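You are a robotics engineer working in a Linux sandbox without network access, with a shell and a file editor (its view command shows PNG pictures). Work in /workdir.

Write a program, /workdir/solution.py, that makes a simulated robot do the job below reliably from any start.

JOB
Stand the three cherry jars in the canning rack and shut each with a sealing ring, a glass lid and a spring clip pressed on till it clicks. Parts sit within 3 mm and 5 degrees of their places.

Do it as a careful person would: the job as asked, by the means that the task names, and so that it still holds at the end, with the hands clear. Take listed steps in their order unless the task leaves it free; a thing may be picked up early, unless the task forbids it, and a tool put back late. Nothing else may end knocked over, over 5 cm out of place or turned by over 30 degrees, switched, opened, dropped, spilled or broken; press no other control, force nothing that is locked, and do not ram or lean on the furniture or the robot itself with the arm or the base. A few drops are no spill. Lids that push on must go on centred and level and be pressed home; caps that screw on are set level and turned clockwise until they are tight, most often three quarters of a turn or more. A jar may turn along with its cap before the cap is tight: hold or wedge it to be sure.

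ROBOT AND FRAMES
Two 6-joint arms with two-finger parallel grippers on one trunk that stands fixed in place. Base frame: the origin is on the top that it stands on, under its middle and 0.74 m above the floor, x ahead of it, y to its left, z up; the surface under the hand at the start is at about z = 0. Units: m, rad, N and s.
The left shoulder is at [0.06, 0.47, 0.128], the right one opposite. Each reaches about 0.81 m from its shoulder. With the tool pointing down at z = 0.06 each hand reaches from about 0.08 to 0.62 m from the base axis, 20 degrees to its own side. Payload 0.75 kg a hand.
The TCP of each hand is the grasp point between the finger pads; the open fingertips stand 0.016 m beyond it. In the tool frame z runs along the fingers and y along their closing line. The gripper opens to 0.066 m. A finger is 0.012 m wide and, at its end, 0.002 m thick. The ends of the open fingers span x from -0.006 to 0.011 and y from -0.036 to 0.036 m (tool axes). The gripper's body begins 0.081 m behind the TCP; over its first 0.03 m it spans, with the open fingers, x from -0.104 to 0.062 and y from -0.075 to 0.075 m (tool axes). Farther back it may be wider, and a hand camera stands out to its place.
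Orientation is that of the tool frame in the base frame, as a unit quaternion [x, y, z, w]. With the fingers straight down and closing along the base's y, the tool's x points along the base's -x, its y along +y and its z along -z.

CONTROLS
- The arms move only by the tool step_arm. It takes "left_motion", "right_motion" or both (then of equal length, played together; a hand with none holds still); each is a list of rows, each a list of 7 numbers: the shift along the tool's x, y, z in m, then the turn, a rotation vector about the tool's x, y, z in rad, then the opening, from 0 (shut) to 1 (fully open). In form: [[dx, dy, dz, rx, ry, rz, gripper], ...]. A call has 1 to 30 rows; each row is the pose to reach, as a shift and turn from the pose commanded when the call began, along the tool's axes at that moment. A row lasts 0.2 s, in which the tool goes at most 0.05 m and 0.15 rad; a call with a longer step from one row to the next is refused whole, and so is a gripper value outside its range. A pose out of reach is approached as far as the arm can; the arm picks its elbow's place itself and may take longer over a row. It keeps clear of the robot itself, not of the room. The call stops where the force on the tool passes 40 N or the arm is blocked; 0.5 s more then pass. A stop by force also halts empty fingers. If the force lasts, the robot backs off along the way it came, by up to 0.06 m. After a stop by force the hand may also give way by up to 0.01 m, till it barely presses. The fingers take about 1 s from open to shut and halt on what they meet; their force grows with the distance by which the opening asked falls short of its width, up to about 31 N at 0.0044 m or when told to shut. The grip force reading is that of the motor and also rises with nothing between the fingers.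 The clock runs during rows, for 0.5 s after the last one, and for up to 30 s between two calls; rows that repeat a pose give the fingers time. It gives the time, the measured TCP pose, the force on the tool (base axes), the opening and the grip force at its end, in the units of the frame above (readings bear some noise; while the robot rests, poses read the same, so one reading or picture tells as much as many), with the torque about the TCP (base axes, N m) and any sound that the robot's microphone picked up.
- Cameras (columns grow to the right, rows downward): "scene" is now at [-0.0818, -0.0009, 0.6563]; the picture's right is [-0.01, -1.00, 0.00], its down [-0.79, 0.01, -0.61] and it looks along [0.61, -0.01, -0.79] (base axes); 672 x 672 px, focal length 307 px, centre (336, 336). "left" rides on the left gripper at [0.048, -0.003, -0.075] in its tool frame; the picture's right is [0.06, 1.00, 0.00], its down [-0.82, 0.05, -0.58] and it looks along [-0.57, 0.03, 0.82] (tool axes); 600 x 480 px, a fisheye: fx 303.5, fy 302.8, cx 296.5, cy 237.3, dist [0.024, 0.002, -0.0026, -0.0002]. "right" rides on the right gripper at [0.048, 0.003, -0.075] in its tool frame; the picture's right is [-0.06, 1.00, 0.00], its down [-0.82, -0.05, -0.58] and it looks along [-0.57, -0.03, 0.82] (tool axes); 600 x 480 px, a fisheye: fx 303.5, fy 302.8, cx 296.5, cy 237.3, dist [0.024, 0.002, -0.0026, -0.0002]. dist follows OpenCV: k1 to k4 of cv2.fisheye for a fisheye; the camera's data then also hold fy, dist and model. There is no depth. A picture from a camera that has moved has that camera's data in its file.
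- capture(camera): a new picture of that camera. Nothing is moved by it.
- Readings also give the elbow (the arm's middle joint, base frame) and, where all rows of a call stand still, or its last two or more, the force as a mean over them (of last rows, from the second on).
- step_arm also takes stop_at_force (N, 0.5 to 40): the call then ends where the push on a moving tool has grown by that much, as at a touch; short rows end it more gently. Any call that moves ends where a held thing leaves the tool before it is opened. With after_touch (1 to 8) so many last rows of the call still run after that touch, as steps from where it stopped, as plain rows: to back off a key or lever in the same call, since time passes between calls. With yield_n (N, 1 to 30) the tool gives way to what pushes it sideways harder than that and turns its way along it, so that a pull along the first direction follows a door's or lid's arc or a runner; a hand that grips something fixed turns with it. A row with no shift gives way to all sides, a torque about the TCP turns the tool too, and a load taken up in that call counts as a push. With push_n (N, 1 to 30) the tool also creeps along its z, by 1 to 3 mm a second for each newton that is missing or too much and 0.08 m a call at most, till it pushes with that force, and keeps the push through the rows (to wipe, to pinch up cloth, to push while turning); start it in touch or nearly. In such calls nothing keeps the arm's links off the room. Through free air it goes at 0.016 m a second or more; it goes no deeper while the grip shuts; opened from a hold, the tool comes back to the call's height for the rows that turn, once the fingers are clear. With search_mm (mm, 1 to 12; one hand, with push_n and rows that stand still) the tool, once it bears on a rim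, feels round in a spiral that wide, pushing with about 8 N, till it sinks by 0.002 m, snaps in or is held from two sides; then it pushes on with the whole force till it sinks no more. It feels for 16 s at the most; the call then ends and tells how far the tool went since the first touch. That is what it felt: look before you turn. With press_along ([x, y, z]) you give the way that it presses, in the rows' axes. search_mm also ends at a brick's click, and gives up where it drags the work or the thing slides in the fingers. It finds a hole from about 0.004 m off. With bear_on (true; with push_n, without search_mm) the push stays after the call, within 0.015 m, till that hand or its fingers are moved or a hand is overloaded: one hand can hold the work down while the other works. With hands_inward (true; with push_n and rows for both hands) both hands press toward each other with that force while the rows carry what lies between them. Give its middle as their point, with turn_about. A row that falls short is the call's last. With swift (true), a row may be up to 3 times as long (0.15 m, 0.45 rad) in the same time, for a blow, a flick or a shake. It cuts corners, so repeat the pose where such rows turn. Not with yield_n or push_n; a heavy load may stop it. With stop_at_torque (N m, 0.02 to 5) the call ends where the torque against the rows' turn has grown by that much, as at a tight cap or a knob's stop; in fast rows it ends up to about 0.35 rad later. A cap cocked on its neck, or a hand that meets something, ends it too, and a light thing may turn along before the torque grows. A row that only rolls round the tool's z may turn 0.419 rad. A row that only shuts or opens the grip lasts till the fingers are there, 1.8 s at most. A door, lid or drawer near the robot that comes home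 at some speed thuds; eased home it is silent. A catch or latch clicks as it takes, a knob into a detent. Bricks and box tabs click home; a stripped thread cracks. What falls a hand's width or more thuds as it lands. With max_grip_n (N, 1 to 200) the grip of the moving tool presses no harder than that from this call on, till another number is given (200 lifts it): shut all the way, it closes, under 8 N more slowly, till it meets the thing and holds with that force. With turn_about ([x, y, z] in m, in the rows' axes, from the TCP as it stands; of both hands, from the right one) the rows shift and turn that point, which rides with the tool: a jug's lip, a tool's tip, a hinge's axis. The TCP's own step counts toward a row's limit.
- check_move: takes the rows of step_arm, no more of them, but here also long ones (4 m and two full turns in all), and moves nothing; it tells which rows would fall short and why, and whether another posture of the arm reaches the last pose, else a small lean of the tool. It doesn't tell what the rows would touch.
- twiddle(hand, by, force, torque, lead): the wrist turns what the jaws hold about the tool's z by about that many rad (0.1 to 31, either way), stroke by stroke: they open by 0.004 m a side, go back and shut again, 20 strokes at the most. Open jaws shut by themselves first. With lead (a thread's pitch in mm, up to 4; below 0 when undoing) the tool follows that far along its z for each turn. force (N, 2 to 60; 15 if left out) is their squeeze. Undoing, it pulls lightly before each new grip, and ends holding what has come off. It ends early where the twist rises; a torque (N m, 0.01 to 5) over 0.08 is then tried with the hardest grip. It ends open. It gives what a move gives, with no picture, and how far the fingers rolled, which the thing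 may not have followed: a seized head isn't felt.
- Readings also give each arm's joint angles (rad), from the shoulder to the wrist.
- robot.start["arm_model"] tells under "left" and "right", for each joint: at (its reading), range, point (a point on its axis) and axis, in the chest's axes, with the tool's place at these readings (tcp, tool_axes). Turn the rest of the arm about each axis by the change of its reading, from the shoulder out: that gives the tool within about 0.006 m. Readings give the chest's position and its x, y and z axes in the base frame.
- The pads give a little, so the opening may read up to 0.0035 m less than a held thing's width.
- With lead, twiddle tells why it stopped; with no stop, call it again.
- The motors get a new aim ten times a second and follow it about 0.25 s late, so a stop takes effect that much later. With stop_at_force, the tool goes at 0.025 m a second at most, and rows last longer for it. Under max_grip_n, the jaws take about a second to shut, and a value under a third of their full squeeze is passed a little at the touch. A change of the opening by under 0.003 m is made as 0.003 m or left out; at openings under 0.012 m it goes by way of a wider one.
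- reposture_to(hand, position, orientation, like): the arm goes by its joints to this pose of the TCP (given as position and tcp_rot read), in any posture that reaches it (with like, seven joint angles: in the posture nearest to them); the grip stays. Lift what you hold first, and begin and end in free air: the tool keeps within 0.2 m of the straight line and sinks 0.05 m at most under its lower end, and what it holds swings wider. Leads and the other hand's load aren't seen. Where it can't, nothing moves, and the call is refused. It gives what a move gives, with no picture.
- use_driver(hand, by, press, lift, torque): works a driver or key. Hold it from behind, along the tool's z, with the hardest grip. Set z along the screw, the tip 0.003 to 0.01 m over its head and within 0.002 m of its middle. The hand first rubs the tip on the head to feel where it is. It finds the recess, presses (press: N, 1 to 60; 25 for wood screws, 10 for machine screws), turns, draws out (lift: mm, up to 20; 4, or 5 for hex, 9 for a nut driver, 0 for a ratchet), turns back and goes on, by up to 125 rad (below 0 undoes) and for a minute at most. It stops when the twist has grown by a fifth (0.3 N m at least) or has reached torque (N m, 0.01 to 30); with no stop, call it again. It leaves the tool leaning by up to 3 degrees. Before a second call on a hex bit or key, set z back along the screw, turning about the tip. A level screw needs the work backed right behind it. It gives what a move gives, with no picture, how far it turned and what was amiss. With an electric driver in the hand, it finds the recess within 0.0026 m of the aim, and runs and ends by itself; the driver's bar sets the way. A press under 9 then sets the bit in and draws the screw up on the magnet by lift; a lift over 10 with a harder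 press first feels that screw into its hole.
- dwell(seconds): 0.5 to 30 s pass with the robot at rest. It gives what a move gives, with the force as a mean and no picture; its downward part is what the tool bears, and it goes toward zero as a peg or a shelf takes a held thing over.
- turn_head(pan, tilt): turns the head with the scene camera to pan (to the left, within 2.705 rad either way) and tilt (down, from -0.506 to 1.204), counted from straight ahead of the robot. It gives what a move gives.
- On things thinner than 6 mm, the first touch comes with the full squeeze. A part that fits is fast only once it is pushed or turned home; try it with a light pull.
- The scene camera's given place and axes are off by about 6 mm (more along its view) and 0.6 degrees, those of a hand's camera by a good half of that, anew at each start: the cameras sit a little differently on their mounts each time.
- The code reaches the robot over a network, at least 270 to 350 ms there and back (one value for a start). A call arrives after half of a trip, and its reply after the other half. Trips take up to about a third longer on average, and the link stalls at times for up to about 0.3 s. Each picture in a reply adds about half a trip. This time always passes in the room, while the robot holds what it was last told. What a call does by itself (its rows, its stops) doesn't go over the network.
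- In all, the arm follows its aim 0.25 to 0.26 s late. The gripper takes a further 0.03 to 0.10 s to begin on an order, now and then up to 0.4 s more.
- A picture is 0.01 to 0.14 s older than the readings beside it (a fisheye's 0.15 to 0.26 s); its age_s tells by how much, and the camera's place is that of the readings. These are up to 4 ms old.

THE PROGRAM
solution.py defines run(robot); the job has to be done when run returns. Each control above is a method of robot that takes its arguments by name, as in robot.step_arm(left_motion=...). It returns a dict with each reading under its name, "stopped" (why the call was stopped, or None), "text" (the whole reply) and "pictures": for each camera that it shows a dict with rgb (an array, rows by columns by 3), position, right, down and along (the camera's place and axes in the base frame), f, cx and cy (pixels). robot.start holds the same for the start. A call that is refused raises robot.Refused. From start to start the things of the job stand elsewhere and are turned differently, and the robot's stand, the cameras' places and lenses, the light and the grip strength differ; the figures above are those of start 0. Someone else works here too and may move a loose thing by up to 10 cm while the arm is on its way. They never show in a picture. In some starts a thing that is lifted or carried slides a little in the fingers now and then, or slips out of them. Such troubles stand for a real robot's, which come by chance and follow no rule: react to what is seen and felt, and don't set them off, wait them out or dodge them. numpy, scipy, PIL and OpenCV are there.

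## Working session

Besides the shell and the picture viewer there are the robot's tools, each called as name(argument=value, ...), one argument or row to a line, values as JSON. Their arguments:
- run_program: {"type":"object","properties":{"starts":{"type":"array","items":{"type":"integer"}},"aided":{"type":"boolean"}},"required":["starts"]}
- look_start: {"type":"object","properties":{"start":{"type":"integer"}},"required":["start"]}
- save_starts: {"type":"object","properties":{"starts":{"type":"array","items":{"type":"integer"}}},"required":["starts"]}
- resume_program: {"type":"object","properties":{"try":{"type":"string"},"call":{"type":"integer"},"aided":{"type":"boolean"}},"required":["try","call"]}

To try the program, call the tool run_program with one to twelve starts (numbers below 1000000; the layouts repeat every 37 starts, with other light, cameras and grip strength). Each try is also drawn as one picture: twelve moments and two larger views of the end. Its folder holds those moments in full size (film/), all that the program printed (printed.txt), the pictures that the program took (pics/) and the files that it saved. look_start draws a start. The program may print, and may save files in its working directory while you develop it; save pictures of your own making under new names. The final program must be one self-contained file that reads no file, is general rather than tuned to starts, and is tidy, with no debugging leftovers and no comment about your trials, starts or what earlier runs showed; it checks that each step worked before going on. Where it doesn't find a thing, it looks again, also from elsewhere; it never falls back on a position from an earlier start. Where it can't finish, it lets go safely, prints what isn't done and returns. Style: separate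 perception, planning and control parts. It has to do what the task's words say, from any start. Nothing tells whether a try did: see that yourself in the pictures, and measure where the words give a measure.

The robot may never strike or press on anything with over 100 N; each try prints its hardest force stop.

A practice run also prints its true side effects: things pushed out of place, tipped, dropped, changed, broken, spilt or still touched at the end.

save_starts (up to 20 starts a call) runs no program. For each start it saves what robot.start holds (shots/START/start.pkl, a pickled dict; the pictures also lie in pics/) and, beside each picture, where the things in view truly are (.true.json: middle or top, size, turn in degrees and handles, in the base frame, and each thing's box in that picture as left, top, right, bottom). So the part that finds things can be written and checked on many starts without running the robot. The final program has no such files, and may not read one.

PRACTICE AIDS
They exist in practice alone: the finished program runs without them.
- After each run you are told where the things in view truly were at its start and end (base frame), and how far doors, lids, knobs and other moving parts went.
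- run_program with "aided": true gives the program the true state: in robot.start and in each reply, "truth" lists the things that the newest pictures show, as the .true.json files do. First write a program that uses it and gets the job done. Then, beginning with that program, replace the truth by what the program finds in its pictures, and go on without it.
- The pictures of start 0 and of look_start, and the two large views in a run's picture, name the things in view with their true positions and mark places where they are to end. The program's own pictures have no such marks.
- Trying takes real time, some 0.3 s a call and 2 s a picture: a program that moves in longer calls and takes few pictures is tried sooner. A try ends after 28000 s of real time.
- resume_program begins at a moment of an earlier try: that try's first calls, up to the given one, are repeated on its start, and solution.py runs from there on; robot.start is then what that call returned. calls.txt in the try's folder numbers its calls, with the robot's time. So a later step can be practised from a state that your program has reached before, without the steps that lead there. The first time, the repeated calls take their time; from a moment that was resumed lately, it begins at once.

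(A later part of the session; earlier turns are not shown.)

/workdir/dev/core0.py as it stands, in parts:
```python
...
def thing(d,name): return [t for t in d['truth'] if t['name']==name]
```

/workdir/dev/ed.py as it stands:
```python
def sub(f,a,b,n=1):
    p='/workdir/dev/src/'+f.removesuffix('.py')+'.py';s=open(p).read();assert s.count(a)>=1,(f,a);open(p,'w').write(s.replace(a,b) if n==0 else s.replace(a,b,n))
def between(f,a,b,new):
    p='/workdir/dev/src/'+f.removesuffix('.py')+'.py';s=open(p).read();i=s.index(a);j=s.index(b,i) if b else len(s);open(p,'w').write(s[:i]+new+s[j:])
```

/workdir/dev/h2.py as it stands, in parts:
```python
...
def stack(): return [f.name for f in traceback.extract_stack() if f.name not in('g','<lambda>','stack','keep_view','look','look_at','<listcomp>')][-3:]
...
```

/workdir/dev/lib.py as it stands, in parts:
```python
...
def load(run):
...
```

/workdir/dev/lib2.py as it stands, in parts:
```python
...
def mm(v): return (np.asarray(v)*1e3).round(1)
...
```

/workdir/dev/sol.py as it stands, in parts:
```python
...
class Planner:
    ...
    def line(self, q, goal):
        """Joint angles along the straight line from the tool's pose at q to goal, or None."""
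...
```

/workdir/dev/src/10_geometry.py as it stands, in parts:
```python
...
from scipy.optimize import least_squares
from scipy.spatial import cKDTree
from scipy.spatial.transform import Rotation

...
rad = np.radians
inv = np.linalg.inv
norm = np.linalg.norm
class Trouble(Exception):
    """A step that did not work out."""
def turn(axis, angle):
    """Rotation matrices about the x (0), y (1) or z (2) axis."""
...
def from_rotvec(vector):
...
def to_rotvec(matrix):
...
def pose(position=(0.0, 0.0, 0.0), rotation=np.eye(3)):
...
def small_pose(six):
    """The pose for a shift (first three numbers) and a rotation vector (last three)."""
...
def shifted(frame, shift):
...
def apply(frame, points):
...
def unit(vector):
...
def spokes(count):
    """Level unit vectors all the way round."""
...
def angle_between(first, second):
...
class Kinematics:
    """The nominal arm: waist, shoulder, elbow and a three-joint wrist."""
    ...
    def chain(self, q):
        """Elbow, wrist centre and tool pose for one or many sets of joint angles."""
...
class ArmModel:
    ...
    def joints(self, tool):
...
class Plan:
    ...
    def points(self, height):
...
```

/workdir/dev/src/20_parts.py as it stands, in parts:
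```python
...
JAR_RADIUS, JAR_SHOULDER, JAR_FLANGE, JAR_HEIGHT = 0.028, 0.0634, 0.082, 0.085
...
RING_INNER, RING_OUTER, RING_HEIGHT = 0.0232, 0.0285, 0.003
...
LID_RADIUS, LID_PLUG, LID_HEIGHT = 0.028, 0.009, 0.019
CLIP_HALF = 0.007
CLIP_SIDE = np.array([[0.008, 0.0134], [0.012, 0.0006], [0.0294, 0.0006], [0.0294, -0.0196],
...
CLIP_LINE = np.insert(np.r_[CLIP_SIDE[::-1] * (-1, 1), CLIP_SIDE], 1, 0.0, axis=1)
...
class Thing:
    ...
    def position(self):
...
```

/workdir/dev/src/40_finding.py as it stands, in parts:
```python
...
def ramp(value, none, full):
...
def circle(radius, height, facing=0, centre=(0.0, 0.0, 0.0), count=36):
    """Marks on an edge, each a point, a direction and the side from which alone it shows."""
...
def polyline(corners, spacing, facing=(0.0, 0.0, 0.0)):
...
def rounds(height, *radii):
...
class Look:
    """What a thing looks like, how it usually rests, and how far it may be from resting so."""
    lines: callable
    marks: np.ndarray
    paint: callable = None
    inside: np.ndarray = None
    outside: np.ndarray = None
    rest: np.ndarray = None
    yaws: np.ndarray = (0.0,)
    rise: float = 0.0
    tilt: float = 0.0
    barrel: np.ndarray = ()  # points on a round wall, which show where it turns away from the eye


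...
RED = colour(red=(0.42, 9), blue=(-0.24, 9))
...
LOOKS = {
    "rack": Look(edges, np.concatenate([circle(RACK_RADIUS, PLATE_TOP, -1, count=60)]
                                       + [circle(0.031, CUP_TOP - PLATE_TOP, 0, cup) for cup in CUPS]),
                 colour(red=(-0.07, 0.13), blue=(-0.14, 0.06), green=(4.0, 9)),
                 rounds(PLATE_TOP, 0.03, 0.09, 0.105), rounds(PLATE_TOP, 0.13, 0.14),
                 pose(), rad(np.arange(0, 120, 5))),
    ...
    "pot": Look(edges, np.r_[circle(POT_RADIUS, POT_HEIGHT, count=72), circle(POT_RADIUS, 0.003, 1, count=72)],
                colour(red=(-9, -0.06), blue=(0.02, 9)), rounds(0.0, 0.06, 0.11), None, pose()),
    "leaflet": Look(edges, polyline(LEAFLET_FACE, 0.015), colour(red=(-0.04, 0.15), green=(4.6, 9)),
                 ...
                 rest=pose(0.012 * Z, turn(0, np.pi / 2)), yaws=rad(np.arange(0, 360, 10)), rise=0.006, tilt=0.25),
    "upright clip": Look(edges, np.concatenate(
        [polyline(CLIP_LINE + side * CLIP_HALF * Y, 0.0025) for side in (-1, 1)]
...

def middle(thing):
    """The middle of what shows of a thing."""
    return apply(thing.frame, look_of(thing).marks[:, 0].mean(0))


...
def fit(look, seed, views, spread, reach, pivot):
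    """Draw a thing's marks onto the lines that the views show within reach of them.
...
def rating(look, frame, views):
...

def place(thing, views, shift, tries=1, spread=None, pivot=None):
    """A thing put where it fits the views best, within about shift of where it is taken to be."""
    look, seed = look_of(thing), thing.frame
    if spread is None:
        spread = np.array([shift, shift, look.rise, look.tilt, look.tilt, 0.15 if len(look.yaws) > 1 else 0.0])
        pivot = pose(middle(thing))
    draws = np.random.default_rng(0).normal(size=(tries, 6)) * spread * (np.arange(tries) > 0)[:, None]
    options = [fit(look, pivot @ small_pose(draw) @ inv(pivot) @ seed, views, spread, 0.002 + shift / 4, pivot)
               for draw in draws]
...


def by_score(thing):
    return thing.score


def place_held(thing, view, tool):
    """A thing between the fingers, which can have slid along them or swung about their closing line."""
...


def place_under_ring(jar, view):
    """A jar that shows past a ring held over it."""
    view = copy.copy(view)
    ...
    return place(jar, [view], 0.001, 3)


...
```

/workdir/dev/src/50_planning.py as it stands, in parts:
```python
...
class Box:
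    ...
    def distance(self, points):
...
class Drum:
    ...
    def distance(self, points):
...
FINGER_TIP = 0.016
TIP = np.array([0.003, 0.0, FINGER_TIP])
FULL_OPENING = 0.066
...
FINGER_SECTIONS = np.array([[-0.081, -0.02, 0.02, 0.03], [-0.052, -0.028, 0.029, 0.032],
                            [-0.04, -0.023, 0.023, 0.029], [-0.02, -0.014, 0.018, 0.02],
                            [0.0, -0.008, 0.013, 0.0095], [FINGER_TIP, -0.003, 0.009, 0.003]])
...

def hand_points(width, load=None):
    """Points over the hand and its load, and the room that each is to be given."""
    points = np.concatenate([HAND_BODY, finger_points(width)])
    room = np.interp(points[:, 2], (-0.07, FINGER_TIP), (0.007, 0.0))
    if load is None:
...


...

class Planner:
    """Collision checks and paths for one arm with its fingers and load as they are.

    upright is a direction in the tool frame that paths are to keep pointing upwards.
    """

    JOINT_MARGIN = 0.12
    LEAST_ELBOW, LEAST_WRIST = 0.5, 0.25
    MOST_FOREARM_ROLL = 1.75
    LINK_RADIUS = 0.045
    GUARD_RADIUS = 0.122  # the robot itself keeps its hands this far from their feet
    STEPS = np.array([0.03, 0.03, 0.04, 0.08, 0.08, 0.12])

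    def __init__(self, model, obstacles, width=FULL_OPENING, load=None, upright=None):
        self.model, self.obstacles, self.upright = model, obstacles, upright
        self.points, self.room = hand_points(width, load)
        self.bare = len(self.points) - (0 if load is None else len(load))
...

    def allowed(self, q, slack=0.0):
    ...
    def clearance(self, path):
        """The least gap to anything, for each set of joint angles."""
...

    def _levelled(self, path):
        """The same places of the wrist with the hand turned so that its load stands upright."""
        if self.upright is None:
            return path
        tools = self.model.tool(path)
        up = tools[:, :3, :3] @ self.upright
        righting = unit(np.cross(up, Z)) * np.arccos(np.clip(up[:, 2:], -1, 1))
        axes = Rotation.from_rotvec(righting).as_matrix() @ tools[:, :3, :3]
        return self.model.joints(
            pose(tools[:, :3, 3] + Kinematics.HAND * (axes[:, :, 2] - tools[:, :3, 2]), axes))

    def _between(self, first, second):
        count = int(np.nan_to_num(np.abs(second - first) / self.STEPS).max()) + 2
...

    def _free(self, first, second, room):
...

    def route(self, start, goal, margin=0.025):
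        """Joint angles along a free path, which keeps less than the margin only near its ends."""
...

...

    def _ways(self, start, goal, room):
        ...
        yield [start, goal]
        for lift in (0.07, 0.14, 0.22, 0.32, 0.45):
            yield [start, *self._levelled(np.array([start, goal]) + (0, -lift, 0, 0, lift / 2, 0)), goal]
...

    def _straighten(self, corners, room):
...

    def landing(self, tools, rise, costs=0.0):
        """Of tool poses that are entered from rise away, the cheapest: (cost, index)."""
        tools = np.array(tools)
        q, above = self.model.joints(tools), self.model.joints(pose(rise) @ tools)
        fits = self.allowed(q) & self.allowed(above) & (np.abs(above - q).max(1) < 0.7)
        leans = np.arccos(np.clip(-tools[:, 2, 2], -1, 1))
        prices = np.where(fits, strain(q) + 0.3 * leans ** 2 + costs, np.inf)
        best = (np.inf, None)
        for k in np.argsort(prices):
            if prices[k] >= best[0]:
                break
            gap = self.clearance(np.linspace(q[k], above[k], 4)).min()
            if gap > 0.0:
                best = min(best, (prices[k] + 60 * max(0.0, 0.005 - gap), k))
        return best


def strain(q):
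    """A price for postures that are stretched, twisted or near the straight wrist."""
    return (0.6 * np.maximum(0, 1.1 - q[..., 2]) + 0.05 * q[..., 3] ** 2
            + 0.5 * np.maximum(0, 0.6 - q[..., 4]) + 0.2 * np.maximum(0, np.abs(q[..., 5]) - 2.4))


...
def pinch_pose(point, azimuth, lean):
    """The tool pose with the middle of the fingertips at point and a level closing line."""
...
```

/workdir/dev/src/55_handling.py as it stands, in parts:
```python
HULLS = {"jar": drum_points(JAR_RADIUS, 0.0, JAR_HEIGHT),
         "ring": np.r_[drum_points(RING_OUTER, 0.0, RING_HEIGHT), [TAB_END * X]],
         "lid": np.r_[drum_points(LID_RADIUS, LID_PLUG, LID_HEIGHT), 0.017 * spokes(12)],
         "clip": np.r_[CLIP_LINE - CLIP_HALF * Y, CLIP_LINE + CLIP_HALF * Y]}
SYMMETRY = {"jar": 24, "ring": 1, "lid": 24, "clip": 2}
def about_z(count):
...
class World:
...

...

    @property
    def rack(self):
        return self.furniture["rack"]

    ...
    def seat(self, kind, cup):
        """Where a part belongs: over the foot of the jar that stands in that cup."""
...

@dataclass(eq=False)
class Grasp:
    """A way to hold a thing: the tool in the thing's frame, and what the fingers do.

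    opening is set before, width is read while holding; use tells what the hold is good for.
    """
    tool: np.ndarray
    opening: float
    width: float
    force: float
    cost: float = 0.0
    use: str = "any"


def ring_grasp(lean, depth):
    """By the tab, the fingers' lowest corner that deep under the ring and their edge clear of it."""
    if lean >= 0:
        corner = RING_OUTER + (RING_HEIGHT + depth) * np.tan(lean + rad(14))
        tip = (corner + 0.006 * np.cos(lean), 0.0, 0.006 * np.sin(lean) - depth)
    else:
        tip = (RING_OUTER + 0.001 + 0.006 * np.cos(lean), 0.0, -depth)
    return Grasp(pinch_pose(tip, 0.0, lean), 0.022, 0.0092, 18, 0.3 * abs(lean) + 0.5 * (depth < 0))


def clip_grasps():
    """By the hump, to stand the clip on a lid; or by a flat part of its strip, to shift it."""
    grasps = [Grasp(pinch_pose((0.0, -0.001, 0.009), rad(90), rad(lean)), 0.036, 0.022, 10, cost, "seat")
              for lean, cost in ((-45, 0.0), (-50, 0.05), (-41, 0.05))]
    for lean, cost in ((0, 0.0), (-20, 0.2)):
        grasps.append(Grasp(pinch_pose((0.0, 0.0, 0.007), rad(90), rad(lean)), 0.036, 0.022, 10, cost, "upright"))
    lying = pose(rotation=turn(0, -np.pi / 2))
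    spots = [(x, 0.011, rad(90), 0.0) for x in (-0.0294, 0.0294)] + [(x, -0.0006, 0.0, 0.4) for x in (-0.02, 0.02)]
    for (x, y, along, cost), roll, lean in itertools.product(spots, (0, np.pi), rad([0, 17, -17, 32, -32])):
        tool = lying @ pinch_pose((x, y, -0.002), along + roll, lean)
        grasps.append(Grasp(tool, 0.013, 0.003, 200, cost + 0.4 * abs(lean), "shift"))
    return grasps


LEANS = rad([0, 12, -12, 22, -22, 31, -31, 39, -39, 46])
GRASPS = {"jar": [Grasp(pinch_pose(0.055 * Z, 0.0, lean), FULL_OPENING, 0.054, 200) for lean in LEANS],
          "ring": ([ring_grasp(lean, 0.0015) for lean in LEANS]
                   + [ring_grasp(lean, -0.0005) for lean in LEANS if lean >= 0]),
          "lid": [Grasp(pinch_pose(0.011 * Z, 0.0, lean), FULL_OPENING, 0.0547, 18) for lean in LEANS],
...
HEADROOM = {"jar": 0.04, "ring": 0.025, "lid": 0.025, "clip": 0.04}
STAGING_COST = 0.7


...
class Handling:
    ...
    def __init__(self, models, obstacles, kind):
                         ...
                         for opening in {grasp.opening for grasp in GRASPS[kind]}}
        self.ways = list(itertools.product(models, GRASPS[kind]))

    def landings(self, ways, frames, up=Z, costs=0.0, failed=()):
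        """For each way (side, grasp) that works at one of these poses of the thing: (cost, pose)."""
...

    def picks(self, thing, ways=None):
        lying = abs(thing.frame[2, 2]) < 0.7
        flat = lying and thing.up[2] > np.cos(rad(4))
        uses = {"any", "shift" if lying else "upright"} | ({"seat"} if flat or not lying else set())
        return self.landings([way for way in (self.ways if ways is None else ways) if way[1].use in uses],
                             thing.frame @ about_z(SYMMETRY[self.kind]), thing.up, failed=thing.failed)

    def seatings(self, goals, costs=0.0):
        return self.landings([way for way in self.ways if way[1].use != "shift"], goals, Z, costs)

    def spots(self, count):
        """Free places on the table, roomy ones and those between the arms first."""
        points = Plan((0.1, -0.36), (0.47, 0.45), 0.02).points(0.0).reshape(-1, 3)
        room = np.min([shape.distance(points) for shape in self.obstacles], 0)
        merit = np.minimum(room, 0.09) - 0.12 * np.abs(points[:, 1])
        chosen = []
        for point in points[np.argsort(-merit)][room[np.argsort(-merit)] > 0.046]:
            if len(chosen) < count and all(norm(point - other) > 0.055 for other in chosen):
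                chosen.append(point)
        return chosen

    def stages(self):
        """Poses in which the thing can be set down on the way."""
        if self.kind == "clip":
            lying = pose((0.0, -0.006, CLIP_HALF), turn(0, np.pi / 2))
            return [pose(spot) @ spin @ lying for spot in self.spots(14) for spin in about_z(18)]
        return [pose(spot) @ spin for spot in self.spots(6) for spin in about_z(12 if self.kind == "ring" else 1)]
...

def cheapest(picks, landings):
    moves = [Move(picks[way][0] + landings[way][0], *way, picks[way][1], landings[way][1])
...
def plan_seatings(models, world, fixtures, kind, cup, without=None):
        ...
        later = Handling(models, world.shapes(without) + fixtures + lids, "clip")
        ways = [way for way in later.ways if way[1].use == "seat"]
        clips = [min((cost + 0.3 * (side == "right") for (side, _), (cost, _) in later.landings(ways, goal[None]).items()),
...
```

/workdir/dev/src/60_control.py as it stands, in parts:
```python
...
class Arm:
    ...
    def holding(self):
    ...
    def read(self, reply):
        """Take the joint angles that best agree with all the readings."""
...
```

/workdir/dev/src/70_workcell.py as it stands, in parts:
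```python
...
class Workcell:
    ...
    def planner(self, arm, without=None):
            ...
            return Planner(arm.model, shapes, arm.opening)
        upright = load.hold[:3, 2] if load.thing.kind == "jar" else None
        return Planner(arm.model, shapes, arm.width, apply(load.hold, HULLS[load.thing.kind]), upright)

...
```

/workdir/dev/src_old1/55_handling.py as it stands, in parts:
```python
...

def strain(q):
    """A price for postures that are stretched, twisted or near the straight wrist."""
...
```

View /workdir/v/a.png

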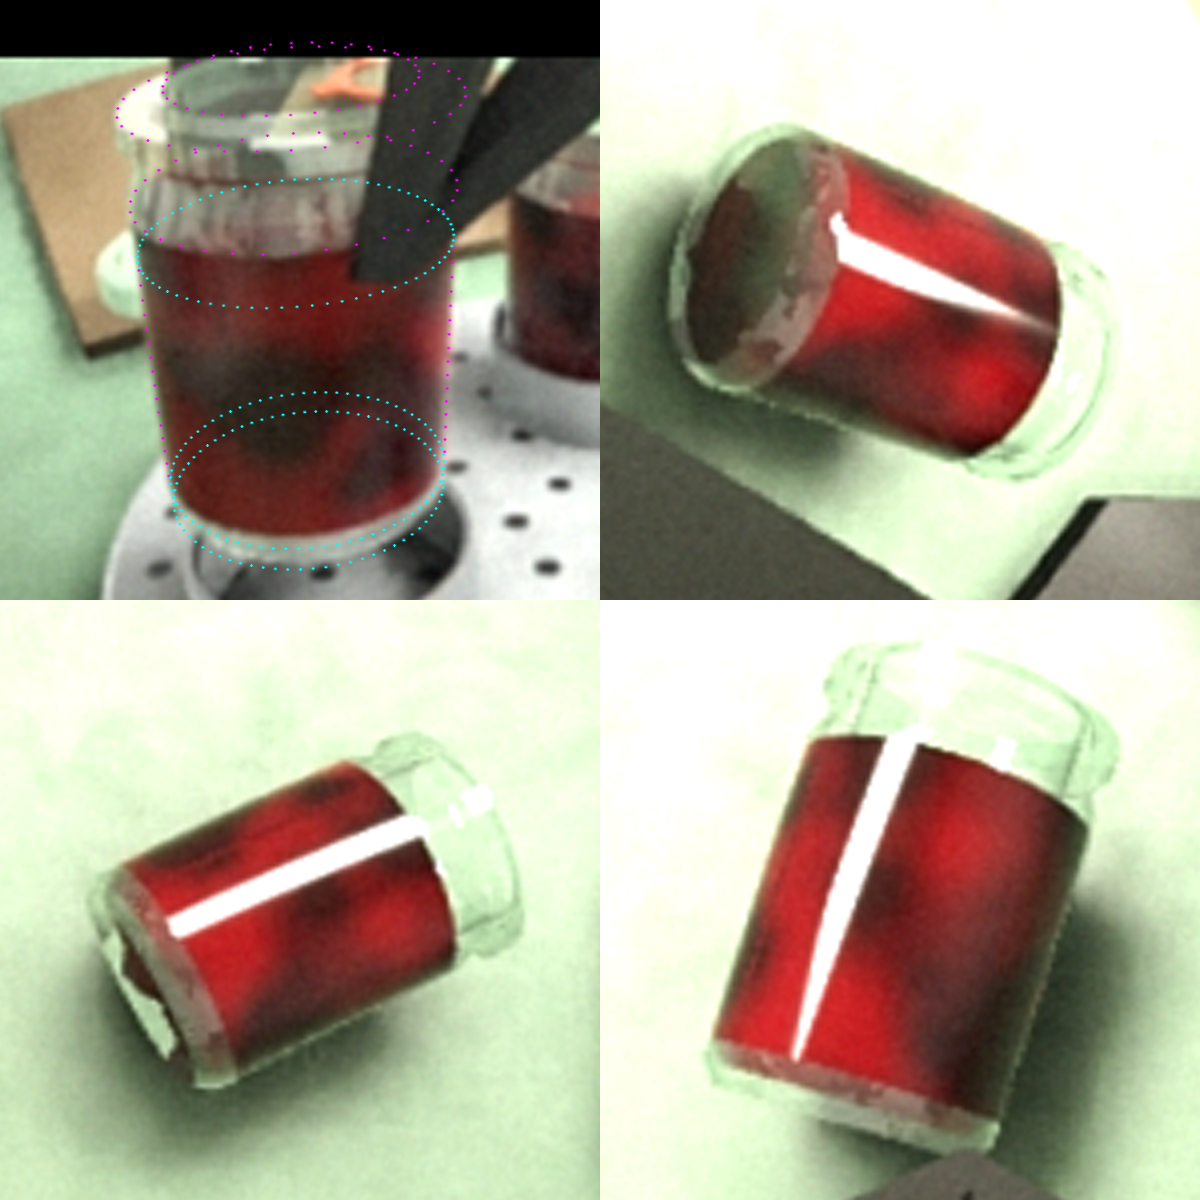

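```bash
cd /workdir && python3 - <<'EOF'
exec(open('dev/ed.py').read())
sub('10_geometry','''from scipy.spatial import cKDTree
''','''from scipy.sparse import coo_matrix, csgraph
from scipy.spatial import cKDTree
''')
# ---- planner
between('50_planning','class Planner:','    JOINT_MARGIN','''class Planner:
    """Collision checks and paths for one arm with its fingers and load as they are."""

''')
sub('50_planning','''load=None, upright=None):
        self.model, self.obstacles, self.upright = model, obstacles, upright
''','''load=None):
        self.model, self.obstacles = model, obstacles
        self.upright, self.most_tilt = Z, np.pi
''')
between('50_planning','    def _levelled(self, path):','    def _between','''    def _levelled(self, path):
        """The same places of the wrist with the hand turned so that its load tilts no more than it may."""
        if self.most_tilt >= np.pi:
            return path
        tools = self.model.tool(path)
        up = tools[:, :3, :3] @ self.upright
        excess = np.maximum(np.arccos(np.clip(up[:, 2:], -1, 1)) - self.most_tilt, 0)
        axes = Rotation.from_rotvec(np.nan_to_num(unit(np.cross(up, Z)) * excess)).as_matrix() @ tools[:, :3, :3]
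        return self.model.joints(
            pose(tools[:, :3, 3] + Kinematics.HAND * (axes[:, :, 2] - tools[:, :3, 2]), axes))

''')
between('50_planning','    def route(self','        for lift in','''    def route(self, start, goal):
        """Joint angles along a free path, which keeps less than the margin only near its ends."""
        tools, gaps = self.model.tool(np.array([start, goal])), self.clearance([start, goal])
        self.low, self.high = np.minimum(self.low, start), np.maximum(self.high, start)
        self.upright, loaded = tools[0, 2, :3], self.bare < len(self.points)
        margin = self.LOADED_MARGIN if loaded else self.MARGIN
        for growth, tilt in ((0.3, 0.02), (0.1, 0.15), (0.0, 0.35)):
            def room(path):
                away = norm(self.model.tool(path)[:, None, :3, 3] - tools[:, :3, 3], axis=2)
                return np.minimum(margin, (gaps - 0.002 + growth * np.maximum(away - 0.03, 0)).min(1))

            self.most_tilt = angle_between(self.upright, tools[1, 2, :3]) + tilt if loaded else np.pi
            far = norm(tools[1, :3, 3] - tools[0, :3, 3]) > 0.07
            for corners in itertools.chain(self._low_way(start, goal) if loaded and far else [],
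                                           self._ways(start, goal, room)):
                if all(self._free(a, b, room) for a, b in zip(corners, corners[1:])):
                    self._straighten(corners, room)
                    return np.concatenate([[start]] + [self._between(a, b)[1:] for a, b in zip(corners, corners[1:])])
        raise Trouble("there is no free way for the arm")

    def _low_way(self, start, goal):
        """Corners of the path on which a fall would do the load least harm: low, and over bare table."""
        centre = self.points[self.bare:].mean(0)
        tools = self.model.tool(self._levelled(np.linspace(start, goal, 30)))
        ends = np.array([apply(tool, centre) for tool in self.model.tool(np.array([start, goal]))])
        lines = map(np.arange, ends.min(0) - (0.125, 0.125, 0.0125), ends.max(0) + (0.13, 0.13, 0.09), self.GRID)
        places = np.r_[ends, np.stack(np.meshgrid(*lines), -1).reshape(-1, 3)]
        away = norm(places[:, None] - ends, axis=2)
        axes = tools[np.rint(29 * away[:, 0] / away.sum(1)).astype(int), :3, :3]
        q = np.r_[[start, goal], self.model.joints(pose(places - axes @ centre, axes))[2:]]
        usable = self.allowed(q, 0.05) | (np.arange(len(q)) < 2)
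        places, q = places[usable], q[usable]
        clutter = sum(ramp(shape.distance(places * (1, 1, 0) + 0.01 * Z), 0.04, 0.0) for shape in self.obstacles)
        price = 1 + places[:, 2] / 0.04 + 2 * clutter + (np.maximum(self.MARGIN - self.clearance(q), 0) / 0.0015) ** 2
        a, b = cKDTree(places / self.GRID).query_pairs(1.8, output_type="ndarray").T
        lengths = norm(places[a] - places[b], axis=1) + 0.02 * np.abs(q[a] - q[b]).sum(1)
        graph = coo_matrix(((price[a] + price[b]) * lengths + 1e-9, (a, b)), shape=(len(q), len(q)))
        onward, way = csgraph.dijkstra(graph, directed=False, indices=1, return_predecessors=True)[1], [0]
        while onward[way[-1]] >= 0:
            way.append(onward[way[-1]])
        return [list(q[way])] if way[-1] == 1 else []

    def _ways(self, start, goal, room):
        """Corners of paths to try: straight, over the top, then by way of random postures."""
        yield [start, goal]
''')
sub('50_planning','''    LINK_RADIUS = 0.045
''','''    MARGIN, LOADED_MARGIN = 0.025, 0.017
    LINK_RADIUS = 0.045
''')
sub('50_planning','''0.08, 0.08, 0.12])
''','''0.08, 0.08, 0.12])
    GRID = np.array([0.025, 0.025, 0.0125])
''')
between('50_planning','    def landing(self','def strain','''    def landing(self, tools, rise, costs=0.0):
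        """Of tool poses that are entered from rise away, the cheapest: (cost, index)."""
        leans = np.arccos(np.clip(-tools[:, 2, 2], -1, 1))
        prices = np.where(leans < 1.35, 0.3 * leans ** 2 + costs, np.inf)
        index = np.flatnonzero(np.isfinite(prices))
        index = index[(tools[index, 2, :3] @ self.points.T - self.room).min(1) + tools[index, 2, 3] > -0.002]
        best = (np.inf, None)
        if len(index) == 0:
            return best
        q, above = self.model.joints(tools[index]), self.model.joints((pose(rise) @ tools)[index])
        fits = self.allowed(q) & self.allowed(above) & (np.abs(above - q).max(1) < 0.7)
        prices = np.where(fits, prices[index] + strain(q), np.inf)
        for k in np.argsort(prices):
            if prices[k] >= best[0]:
                break
            gap = self.clearance(np.linspace(q[k], above[k], 4)).min()
            if gap > 0.0:
                best = min(best, (prices[k] + 60 * max(0.0, 0.005 - gap), index[k]))
        return best


''')
sub('70_workcell','''        upright = load.hold[:3, 2] if load.thing.kind == "jar" else None
        return Planner(arm.model, shapes, arm.width, apply(load.hold, HULLS[load.thing.kind]), upright)''','''        return Planner(arm.model, shapes, arm.width, apply(load.hold, HULLS[load.thing.kind]))''')

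# ---- grasps
between('55_handling','@dataclass(eq=False)\nclass Grasp','@dataclass\nclass Move','''@dataclass(eq=False)
class Grasp:
    """A way to hold a thing, given in the thing's frame.

    The open hand is centred at entry from its place; opening is set before, width is read while holding.
    """
    tool: np.ndarray
    entry: np.ndarray
    opening: float
    width: float
    force: float
    cost: float = 0.0
    seats: bool = False  # whether the thing can be put on its seat this way


LEANS = rad([0, 12, -12, 22, -22, 31, -31, 39, -39, 46])


def head_on(tool, depth, *fingers):
    """A grasp for a thing that has fallen, which is entered along the fingers."""
    return Grasp(tool, -depth * tool[:3, 2], *fingers, cost=0.6)


def jar_grasps():
    """Across its body."""
    fingers = FULL_OPENING, 0.054, 200
    return ([Grasp(pinch_pose(0.055 * Z, 0.0, lean), 0.035 * Z, *fingers, seats=True) for lean in LEANS]
            + [head_on(pinch_pose(0.048 * Z, 0.0, lean) @ pose(0.006 * Z), 0.05, *fingers)
               for lean in rad([42, -42, 50, -50, 70, -70, 90, -90, 115, -115])])


def lid_grasps():
    """Across its rim, from above or, if it has fallen, from any side; or by its faces if it stands on edge."""
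    fingers = FULL_OPENING, 0.0547, 18
    return ([Grasp(pinch_pose(0.011 * Z, 0.0, lean), 0.014 * Z, *fingers, seats=True) for lean in LEANS]
            + [head_on(pinch_pose(0.014 * Z, 0.0, lean) @ pose(0.003 * Z), 0.034, *fingers)
               for lean in rad(np.outer((1, -1), (40, 65, 90, 115, 124, 132, 140, 160, 180)).ravel())]
            + [head_on(ON_EDGE @ pinch_pose((0.0, -0.0135, 0.019), roll, 0.0), 0.016, 0.036, 0.011, 18)
               for roll in (0.0, np.pi)])


def tab_grasp(lean, depth):
    """By a ring's tab, the fingers' lowest corner that deep under the ring and their edge clear of it."""
    if lean >= 0:
        corner = RING_OUTER + (RING_HEIGHT + depth) * np.tan(lean + rad(14))
        tip = (corner + 0.006 * np.cos(lean), 0.0, 0.006 * np.sin(lean) - depth)
    else:
        tip = (RING_OUTER + 0.001 + 0.006 * np.cos(lean), 0.0, -depth)
    return Grasp(pinch_pose(tip, 0.0, lean), 0.011 * Z, 0.022, 0.0092, 18, 0.3 * abs(lean) + 0.5 * (depth < 0), True)


def ring_grasps():
    """By its tab; to shift it, also by its wall, or by its faces if it stands on edge."""
    grasps = [tab_grasp(lean, 0.0015) for lean in LEANS] + [tab_grasp(lean, -0.0005) for lean in LEANS if lean >= 0]
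    for spin, roll in itertools.product(about_z(8)[1:], (0.0, np.pi)):
        wall = spin @ pinch_pose((0.0258, 0.0, 0.0003), roll + np.pi / 2, 0.0)
        faces = spin @ ON_EDGE @ pinch_pose((0.0, -0.0015, 0.02), roll, 0.0)
        grasps += [head_on(wall, 0.011, 0.016, 0.005, 18), head_on(faces, 0.014, 0.016, 0.003, 18)]
    return grasps


def clip_grasps():
    """Across its width when it stands; by its hump to stand it up; by a leg to shift it."""
    across = 0.03, 0.0135, 18
    grasps = [Grasp(pinch_pose((0.0, 0.0, 0.004 + 0.004 * abs(lean)), 0.0, lean), 0.016 * Z, *across, 0.3 * abs(lean), True)
              for lean in LEANS[:7]]
    for lean, cost in ((-45, 0.0), (-50, 0.05), (-41, 0.05), (-90, 0.8), (-70, 0.8), (-110, 0.8)):
        tool = pinch_pose((0.0, -0.001, 0.009 if cost < 0.5 else 0.007), rad(90), rad(lean))
        grasps.append(Grasp(tool, 0.016 * Y, 0.036, 0.022, 10, cost))
    lying = pose(rotation=turn(0, -np.pi / 2))
    for x, roll in itertools.product((-0.0294, 0.0294), (1, -1)):
        for lean, along in ((0, 0.011), (-15, 0.0135), (17, 0.011), (32, 0.01)):
            tool = lying @ pinch_pose((x, along, -0.002), roll * rad(90), -roll * rad(lean))
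            grasps.append(Grasp(tool, 0.016 * Y, 0.013, 0.003, 200, 0.4 * abs(rad(lean))))
        for lean in (50, 70, 90):
            grasps.append(head_on(lying @ pinch_pose((x, 0.012, 0.0), roll * rad(90), -roll * rad(lean)), 0.02, 0.018, 0.0045, 200))
        for lean in (60, 90, 120, 150, 180):
            tool = pinch_pose((x, 0.0, -0.013), np.pi * (roll < 0), -roll * np.sign(x) * rad(lean))
            grasps.append(head_on(tool @ pose(0.004 * Z), 0.024, *across))
    return grasps


@dataclass
class Rest:
    """How a thing can lie on the table: the turns worth trying, and the tilts from which it falls into it."""
    frame: np.ndarray
    yaws: np.ndarray
    tilts: tuple = ()


# A round thing on its edge, with x upwards and its axis along -y.
ON_EDGE = pose(rotation=np.array([-Y, -Z, X]).T)
GRASPS = {"jar": jar_grasps(), "ring": ring_grasps(), "lid": lid_grasps(), "clip": clip_grasps()}
# From the first of its rests a thing can be taken to its seat, and from the second to the first.
RESTS = {"jar": [Rest(pose(), about_z(1), (8,)),
                 Rest(pose((-JAR_HEIGHT / 2, 0.0, JAR_RADIUS), turn(1, np.pi / 2)), about_z(12))],
         "ring": [Rest(pose(), about_z(12), (20, 35, 50))],
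         "lid": [Rest(pose(), about_z(1), (20, 40, 55, 65, 72, 78)),
                 Rest(pose(LID_HEIGHT * Z, turn(0, np.pi)), about_z(1))],
         "clip": [Rest(pose(CLIP_STAND * Z), about_z(16)[:8]),
                  Rest(pose((0.0, -0.006, CLIP_HALF), turn(0, np.pi / 2)), about_z(18), (20, 35, 50))]}
# How far above its place a thing is clear of it.
HEADROOM = {"jar": 0.035, "ring": 0.025, "lid": 0.025, "clip": 0.036}
STAGING_COST = 0.7


''')
sub('20_parts','CLIP_HALF = 0.007','CLIP_HALF, CLIP_STAND = 0.007, 0.027')
between('20_parts','''
    @property
    def up(self)''',None,'')
between('55_handling','    def landings(self','    def spots','''    def picks(self, thing, ways=None):
        """For each way (side, grasp) of picking a thing up: its cost, and the thing's pose as the grasp takes it."""
        frames, found = thing.frame @ self.spins, {}
        for side, grasp in self.ways if ways is None else ways:
            tools, entries = frames @ grasp.tool, frames[:, :3, :3] @ grasp.entry
            costs = np.where(unit(entries)[:, 2] > 0.5, 0.3 * (1 - unit(entries)[:, 2]), np.inf)
            for axes in thing.failed:
                costs += np.maximum(0, 0.6 - norm(to_rotvec(axes.T @ tools[:, :3, :3]), axis=1))
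            cost, k = self.planners[side, grasp.opening].landing(tools, entries + APPROACH * Z, costs)
            if k is not None:
                found[side, grasp] = (cost + grasp.cost / 2, frames[k])
        return found

    def landings(self, ways, frames, costs=0.0):
        """For each way that can bring the thing down at one of these poses: the least cost, and that pose."""
        found = {}
        for side, grasp in ways:
            cost, k = self.planners[side, grasp.opening].landing(frames @ grasp.tool, HEADROOM[self.kind] * Z, costs)
            if k is not None:
                found[side, grasp] = (cost + grasp.cost / 2, frames[k])
        return found

    def seatings(self, goals, costs=0.0):
        return self.landings([way for way in self.ways if way[1].seats], goals, costs)

''')
between('55_handling','    def stages(self)','def cheapest','''    def stages(self, rest):
        """Poses in which the thing can be set down on the way."""
        spots = self.spots(14 if self.kind == "clip" else 6)
        return np.array([pose(spot) @ yaw @ rest.frame for spot in spots for yaw in rest.yaws]).reshape(-1, 4, 4)

    def releases(self, stages, costs, tilts):
        """Poses for letting go so that the thing comes to lie at a stage, with their costs."""
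        frames, extras = [stages], [costs]
        for k, tilt in itertools.product(np.argsort(costs)[:6], rad(tilts)):
            tipped = np.array([pose(rotation=from_rotvec(tilt * way) @ stages[k, :3, :3]) for way in spokes(12)])
            tipped[:, :3, 3] = stages[k, :3, 3]
            tipped[:, 2, 3] = -(tipped[:, 2, :3] @ HULLS[self.kind].T).min(1)
            frames.append(tipped)
            extras.append(np.full(len(tipped), costs[k] + 1 + 2 * tilt))
        frames = np.concatenate(frames)[:, None] @ self.spins
        return frames.reshape(-1, 4, 4), np.repeat(np.concatenate(extras), len(self.spins))

    def plan(self, thing, seatings):
        """The first move of the cheapest way of bringing a thing to its seat."""
        picks, landings = self.picks(thing), seatings
        best = cheapest(picks, seatings)
        best.final = True
        for rest in RESTS[self.kind]:
            if least(picks) + STAGING_COST + least(landings) >= best.cost:
                break
            stages = self.stages(rest)
            costs = np.array([cheapest(self.picks(Thing(self.kind, stage), landings), landings).cost for stage in stages])
            costs += STAGING_COST + norm(stages[:, :2, 3] - thing.position[:2], axis=1)
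            ways = picks if rest is RESTS[self.kind][-1] else self.ways
            landings = self.landings(ways, *self.releases(stages, costs, () if at_rest(thing) else rest.tilts))
            best = min(best, cheapest(picks, landings), key=lambda move: move.cost)
        return best


def least(options):
    return min((cost for cost, _ in options.values()), default=np.inf)


''')
sub('55_handling','''        self.ways = list(itertools.product(models, GRASPS[kind]))
''','''        self.ways = list(itertools.product(models, GRASPS[kind]))
        self.spins = about_z(SYMMETRY[kind])
''')
sub('55_handling','STAGING_COST = 0.7\n','APPROACH = 0.014  # how far above its entry the hand arrives\nSTAGING_COST = 0.7\n')
s=open('dev/src/55_handling.py').read()
blk='''# A round thing on its edge, with x upwards and its axis along -y.
ON_EDGE = pose(rotation=np.array([-Y, -Z, X]).T)
'''
s=s.replace(blk,'').replace('''LEANS = rad([0, 12, -12, 22, -22, 31, -31, 39, -39, 46])
''','''LEANS = rad([0, 12, -12, 22, -22, 31, -31, 39, -39, 46])
# The surroundings of a round thing that stands on its edge, with its x upwards and its axis along -y.
ON_EDGE = pose(rotation=np.array([-Y, -Z, X]).T)
''')
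s=s.replace('ways = [way for way in later.ways if way[1].use == "seat"]','ways = [way for way in later.ways if way[1].seats]')
open('dev/src/55_handling.py','w').write(s)

# ---- looks
between('40_finding','    "upright clip": Look(','def middle','''}
# The same parts as they look from any side.
WHOLE_LOOKS = {
    "jar": Look(edges, np.r_[LOOKS["jar"].marks, circle(0.0274, 0.0095, 1), circle(0.027, 0.002, 1)],
                RED, np.r_[rounds(0.055, 0.012), rounds(0.04, 0.012), rounds(0.02, 0.012)], rise=0.003, tilt=0.1,
                barrel=[(0.0272, height) for height in np.arange(0.012, 0.062, 0.0025)]),
    "ring": LOOKS["ring"],
    "lid": LOOKS["lid"],
    "clip": Look(edges, np.concatenate(
        [polyline(CLIP_LINE + side * CLIP_HALF * Y, 0.0025) for side in (-1, 1)]
        + [polyline([(x, -CLIP_HALF, z), (x, CLIP_HALF, z)], 0.0025)
           for x, z in ((-0.03, 0.0012), (-0.008, 0.014), (0.008, 0.014), (0.03, 0.0012))]), rise=0.003, tilt=0.1),
}


def at_rest(thing):
    """Whether a thing is about the usual way up."""
    usual = thing.frame[2, :3] @ LOOKS[thing.kind].rest[2, :3]
    return (abs(usual) if thing.kind == "clip" else usual) > np.cos(rad(20))


def look_of(thing):
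    return LOOKS[thing.kind] if at_rest(thing) else WHOLE_LOOKS[thing.kind]


''')
sub('40_finding','''    tilt: float = 0.0
''','''    tilt: float = 0.0
    spin: float = 0.15
''')
sub('40_finding','rounds(0.0, 0.06, 0.11), None, pose()),','rounds(0.0, 0.06, 0.11), None, pose(), spin=0.0),')
between('40_finding','def place(thing','def by_score','''def place(thing, views, shift, tries=1):
    """A thing put where it fits the views best, within about shift of where it is taken to be."""
    look = look_of(thing)
    spread = np.array([shift, shift, look.rise, look.tilt, look.tilt, look.spin])
    return best_fit(thing, look, views, spread, pose(middle(thing)), tries)


def best_fit(thing, look, views, spread, pivot, tries):
    draws = np.random.default_rng(0).normal(size=(tries, 6)) * spread * (np.arange(tries) > 0)[:, None]
    seeds = [pivot @ small_pose(draw) @ inv(pivot) @ thing.frame for draw in draws]
    options = [fit(look, seed, views, spread, 0.002 + spread[0] / 4, pivot) for seed in seeds]
    return max((Thing(thing.kind, frame, rating(look, frame, views)) for frame in options), key=by_score)


''')
between('40_finding','def place_held','def place_under_ring','''def place_held(thing, views, tool):
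    """A thing between the fingers, which can have slid along them or swung about their closing line."""
    look = LOOKS["clip"] if thing.kind == "clip" and at_rest(thing) else WHOLE_LOOKS[thing.kind]
    return best_fit(thing, look, views, np.array([0.002, 0.0004, 0.002, 0.01, 0.06, 0.02]), tool @ pose(TIP), 9)


''')
EOF
cat dev/q1.py; cat dev/layouts.py
```

```text
from layouts import *
import time
N={'canning rack':'rack','ring board':'ring board','clip board':'clip board','canning pot':'pot','leaflet':'leaflet'}
def rest_pose(t,W):
    th=as_thing(t);k=th.kind;c=np.array(t['centre']);lo,hi=t['foot_top_z']
    if k=='lid' and t['tilt']>5:
        B=W.furniture['ring board'];l=apply(inv(B),c);d=(np.sign(l[0])*X if abs(l[0])-.135>abs(l[1])-.105 else np.sign(l[1])*Y)@B[:3,:3].T
        th.frame=pose(c,from_rotvec(np.cross(Z,d)*rad(t['tilt'])))@pose(-.0095*Z)
    if k=='clip' and hi-lo>.016:
        best=None;B=furniture_shapes('clip board',W.furniture['clip board'])
        for r in np.arange(-.5,.5,.01):
            F=pose(c,turn(2,rad(t['yaw']))@turn(0,rad(t['tilt']))@turn(2,r))@pose(.0065*Z);P=apply(F,HULLS['clip'])
            box=apply(F,box_points((-.0335,-.007,-.027),(.0335,.007,.014),1))
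            e=abs(np.ptp(box[:,2])-(hi-lo))+max(0,-B[0].distance(P).min())+max(0,-P[:,2].min())
            if best is None or e<best[0]: best=(e,F)
        th.frame=best[1]
    return th
def world_of(s):
    T=layout(s);W=World();W.furniture['pot']=pose((.61,.46,0)) if not any(t['name']=='leaflet' for t in T) else pose((.64,.56,0))
    for t in T:
        if t['name'] in N: W.furniture[N[t['name']]]=true_frame(t) if 'pot' not in t['name'] else pose(np.array(t['centre'])*[1,1,0])
    if 'leaflet' not in W.furniture: W.furniture['leaflet']=flat_pose(.55,W.rack[1,3],0,0)
    W.loose=[rest_pose(t,W) for t in T if t['name'] in KIND]
    return W
def lean_of(F,g): return deg(angle_between((F@g.tool)[:3,2],-Z))
if __name__=='__main__':
  for s in map(int,sys.argv[1:]):
    st=pickle.load(open(f'/workdir/shots/{s}/start.pkl','rb'));M={k:ArmModel(st,k) for k in SIDES};fx=robot_fixtures([m.nominal.shoulder for m in M.values()])
    W=world_of(s);out='%2d'%s;t0=time.time()
    for kind in SEATS:
        sh=M['left' if kind in('jar','clip') else 'right'].nominal.shoulder;out+=' |'
        for cup in sorted(range(3),key=lambda c:-norm(apply(W.rack,CUPS[c])-sh)):
            C=[t for t in W.loose if t.kind==kind]
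            th=min(C,key=lambda t:min((c for c,_ in Handling(M,W.shapes(t)+fx,kind).picks(t).values()),default=9))
            out+=' '
            for n in range(3):
                S=plan_seatings(M,W,fx,kind,cup,th);H=Handling(M,W.shapes(th)+fx,kind);m=H.plan(th,S)
                if m.side is None: out+='FAIL(%s,p%d,s%d)'%(kind,len(H.picks(th)),len(S));m.goal=W.seat(kind,cup);break
                out+='%s%.0f'%(m.side[0].upper(),lean_of(m.goal,m.grasp))+(':%.1f'%m.cost if m.final else '>');th.frame=m.goal
                if m.final: break
            W.loose.remove(th);W.stacks[cup][kind]=inv(W.rack)@m.goal
    print(out,'%.0fs'%(time.time()-t0),flush=True)
from lib import *
def layout(s):
    th={}
    for c in ['scene','left','right']:
        for t in json.load(open(f'/workdir/shots/{s}/pics/000_{c}.true.json'))['things']:
            th[(t['name'],tuple(t['centre']))]=t
    return list(th.values())
if __name__=='__main__':
    ims=[];S=330
    for s in range(0,37):
        T=layout(s);im=np.full((int(.8*S),int(1.44*S),3),255,np.uint8)
        px=lambda p:np.rint(np.stack([(.72-np.asarray(p)[...,1])*S,(.8-np.asarray(p)[...,0])*S],-1)).astype(np.int32)
        def poly(P,col,cl=True): cv2.polylines(im,[px(P)],cl,col,1,cv2.LINE_AA)
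        for sg in(1,-1):
            sh=np.array([.06,sg*.47,0]);poly(sh+.105*spokes(20),(0,0,0));poly(sh+.58*spokes(90),(200,200,200));poly(sh+.72*spokes(90),(230,200,200))
        poly(.055*spokes(20),(0,0,0));n={}
        for t in T:
            c=np.array(t['centre']);F=flat_pose(*c,rad(t['yaw']));k=t['name'];n[k]=n.get(k,0)+1
            if k=='canning rack':
                poly(c+.115*spokes(30),(90,90,90))
                for cup in apply(F,CUPS): poly(cup+.03*spokes(16),(90,90,90))
            elif 'jar' in k: poly(c+.028*spokes(16),(0,0,220))
            elif 'lid' in k: poly(c+.028*spokes(16),(220,120,0) if t['tilt']<5 else (220,0,220))
            elif 'ring' in k and 'sealing' in k: poly(c+.028*spokes(16),(0,140,255))
            elif 'pot' in k: poly(c+.122*spokes(30),(120,0,0))
            elif k=='spring clip': poly(apply(as_thing(t).frame,CLIP_LINE),(0,140,0) if t['foot_top_z'][1]<.017 else (200,0,200),False)
            else:
                h=np.array(t['size'])/2;poly(apply(F,np.array([[1,1,0],[-1,1,0],[-1,-1,0],[1,-1,0]])*h),(0,70,120))
        cv2.putText(im,str(s),(2,14),0,.5,(0,0,0));ims.append(im)
        print(s,[n.get(k,0) for k in('open cherry jar','sealing ring','glass lid','spring clip','canning pot')],end='; ')
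    mont(ims[:20],4,'/workdir/v/lay1.png');mont(ims[20:],4,'/workdir/v/lay2.png')
```

```bash
cd /workdir && cat > /tmp/g.py <<'EOF'
exec(open('/workdir/dev/lib2.py').read())
def dense(kind):
    if kind=='clip':
        L=polyline(CLIP_LINE,.0005)[:,0];return np.concatenate([L+y*Y for y in np.linspace(-.007,.007,15)])
    if kind=='ring': return np.concatenate([r*spokes(200)+z*Z for r in np.linspace(RING_INNER,RING_OUTER,5) for z in (0,.0015,.003)]+[[(x,y,z) for x in np.arange(.0285,.0376,.001) for y in np.linspace(-.005,.005,5) for z in (0,.003)]])
    if kind=='lid': return np.concatenate([r*spokes(200)+z*Z for r,z in [(r,z) for r in(.028,.024,.02,.01) for z in (.009,.014,.019)]+[(.0194,.008),(.018,.004),(.017,0),(.01,0)]])
    return np.concatenate([.028*spokes(100)+z*Z for z in np.linspace(0,.082,40)])
def inside(P):
    low,high,thick=(np.interp(P[:,2],FINGER_SECTIONS[:,0],FINGER_SECTIONS[:,k]) for k in (1,2,3))
    return (P[:,2]<FINGER_TIP)&(P[:,0]>low)&(P[:,0]<high),thick
for kind,G in GRASPS.items():
    D=dense(kind);print(kind,len(G))
    for i,g in enumerate(G):
        if kind=='ring' and i>21: break
        hit=0;gap=9
        for s in np.linspace(0,1,12):
            P=apply(inv(shifted(g.tool,s*g.entry)),D);m,th=inside(P);y=np.abs(P[:,1])-g.opening/2
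            m2=m&(y<th)
            if m2.any(): gap=min(gap,-y[m2].max())
        P=apply(inv(shifted(g.tool,g.entry)),D);m,th=inside(P);still=(m&(np.abs(P[:,1])<g.opening/2+.003)).sum()
        P=apply(inv(g.tool),D);m,th=inside(P);m&=np.abs(P[:,1])<g.opening/2
        w=(P[m,1].min(),P[m,1].max()) if m.any() else (0,0)
        print('  ',i,'z',g.tool[:3,2].round(2).tolist(),'gap %.1f'%(gap*1e3),'between',mm(w),'want',g.width*1e3,'n',m.sum(),'at entry',still) if gap<.003 or still or abs(w[1]-w[0]-g.width)>.0025 or abs(w[0]+w[1])>.003 else None
EOF
python3 /tmp/g.py
```

```text
jar 20
   10 z [0.67, 0.0, -0.74] gap 5.0 between [-28.  28.] want 54.0 n 784 at entry 1
   11 z [-0.67, 0.0, -0.74] gap 5.0 between [-28.  28.] want 54.0 n 785 at entry 1
ring 44
lid 30
clip 61
   10 z [-0.0, -1.0, -0.0] gap -6.2 between [-17.7  17.7] want 22.0 n 857 at entry 0
   12 z [-0.0, -0.94, 0.34] gap -6.7 between [-17.7  17.7] want 22.0 n 666 at entry 0
   13 z [0.0, -1.0, -0.0] gap 6.5 between [0. 0.] want 3.0 n 262 at entry 0
   14 z [0.0, -0.97, -0.26] gap 6.5 between [0. 0.] want 3.0 n 289 at entry 0
   16 z [-0.0, -0.85, 0.53] gap 2.8 between [-0.7  3.7] want 3.0 n 372 at entry 0
   17 z [-0.0, -0.64, 0.77] gap 5.3 between [-0.7  3.7] want 4.5 n 346 at entry 0
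   18 z [-0.0, -0.34, 0.94] gap 5.3 between [-0.7  3.7] want 4.5 n 419 at entry 0
   19 z [-0.0, -0.0, 1.0] gap 5.3 between [-0.7  3.7] want 4.5 n 466 at entry 0
   25 z [0.0, -1.0, 0.0] gap 6.5 between [0. 0.] want 3.0 n 263 at entry 0
   26 z [-0.0, -0.97, -0.26] gap 6.5 between [0. 0.] want 3.0 n 293 at entry 0
   28 z [0.0, -0.85, 0.53] gap 2.8 between [-3.7  0.7] want 3.0 n 361 at entry 0
   29 z [0.0, -0.64, 0.77] gap 5.3 between [-3.7  0.7] want 4.5 n 337 at entry 0
   30 z [0.0, -0.34, 0.94] gap 5.3 between [-3.7  0.7] want 4.5 n 404 at entry 0
   31 z [0.0, 0.0, 1.0] gap 5.3 between [-3.7  0.7] want 4.5 n 466 at entry 0
   37 z [0.0, -1.0, -0.0] gap 6.5 between [0. 0.] want 3.0 n 262 at entry 0
   38 z [0.0, -0.97, -0.26] gap 6.5 between [0. 0.] want 3.0 n 289 at entry 0
   40 z [-0.0, -0.85, 0.53] gap 2.8 between [-3.7  0.7] want 3.0 n 372 at entry 0
   41 z [-0.0, -0.64, 0.77] gap 5.3 between [-3.7  0.7] want 4.5 n 346 at entry 0
   42 z [-0.0, -0.34, 0.94] gap 5.3 between [-3.7  0.7] want 4.5 n 419 at entry 0
   43 z [-0.0, -0.0, 1.0] gap 5.3 between [-3.7  0.7] want 4.5 n 466 at entry 0
   49 z [0.0, -1.0, 0.0] gap 6.5 between [0. 0.] want 3.0 n 263 at entry 0
   50 z [-0.0, -0.97, -0.26] gap 6.5 between [0. 0.] want 3.0 n 293 at entry 0
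   52 z [0.0, -0.85, 0.53] gap 2.8 between [-0.7  3.7] want 3.0 n 361 at entry 0
   53 z [0.0, -0.64, 0.77] gap 5.3 between [-0.7  3.7] want 4.5 n 337 at entry 0
   54 z [0.0, -0.34, 0.94] gap 5.3 between [-0.7  3.7] want 4.5 n 404 at entry 0
   55 z [0.0, 0.0, 1.0] gap 5.3 between [-0.7  3.7] want 4.5 n 466 at entry 0
```

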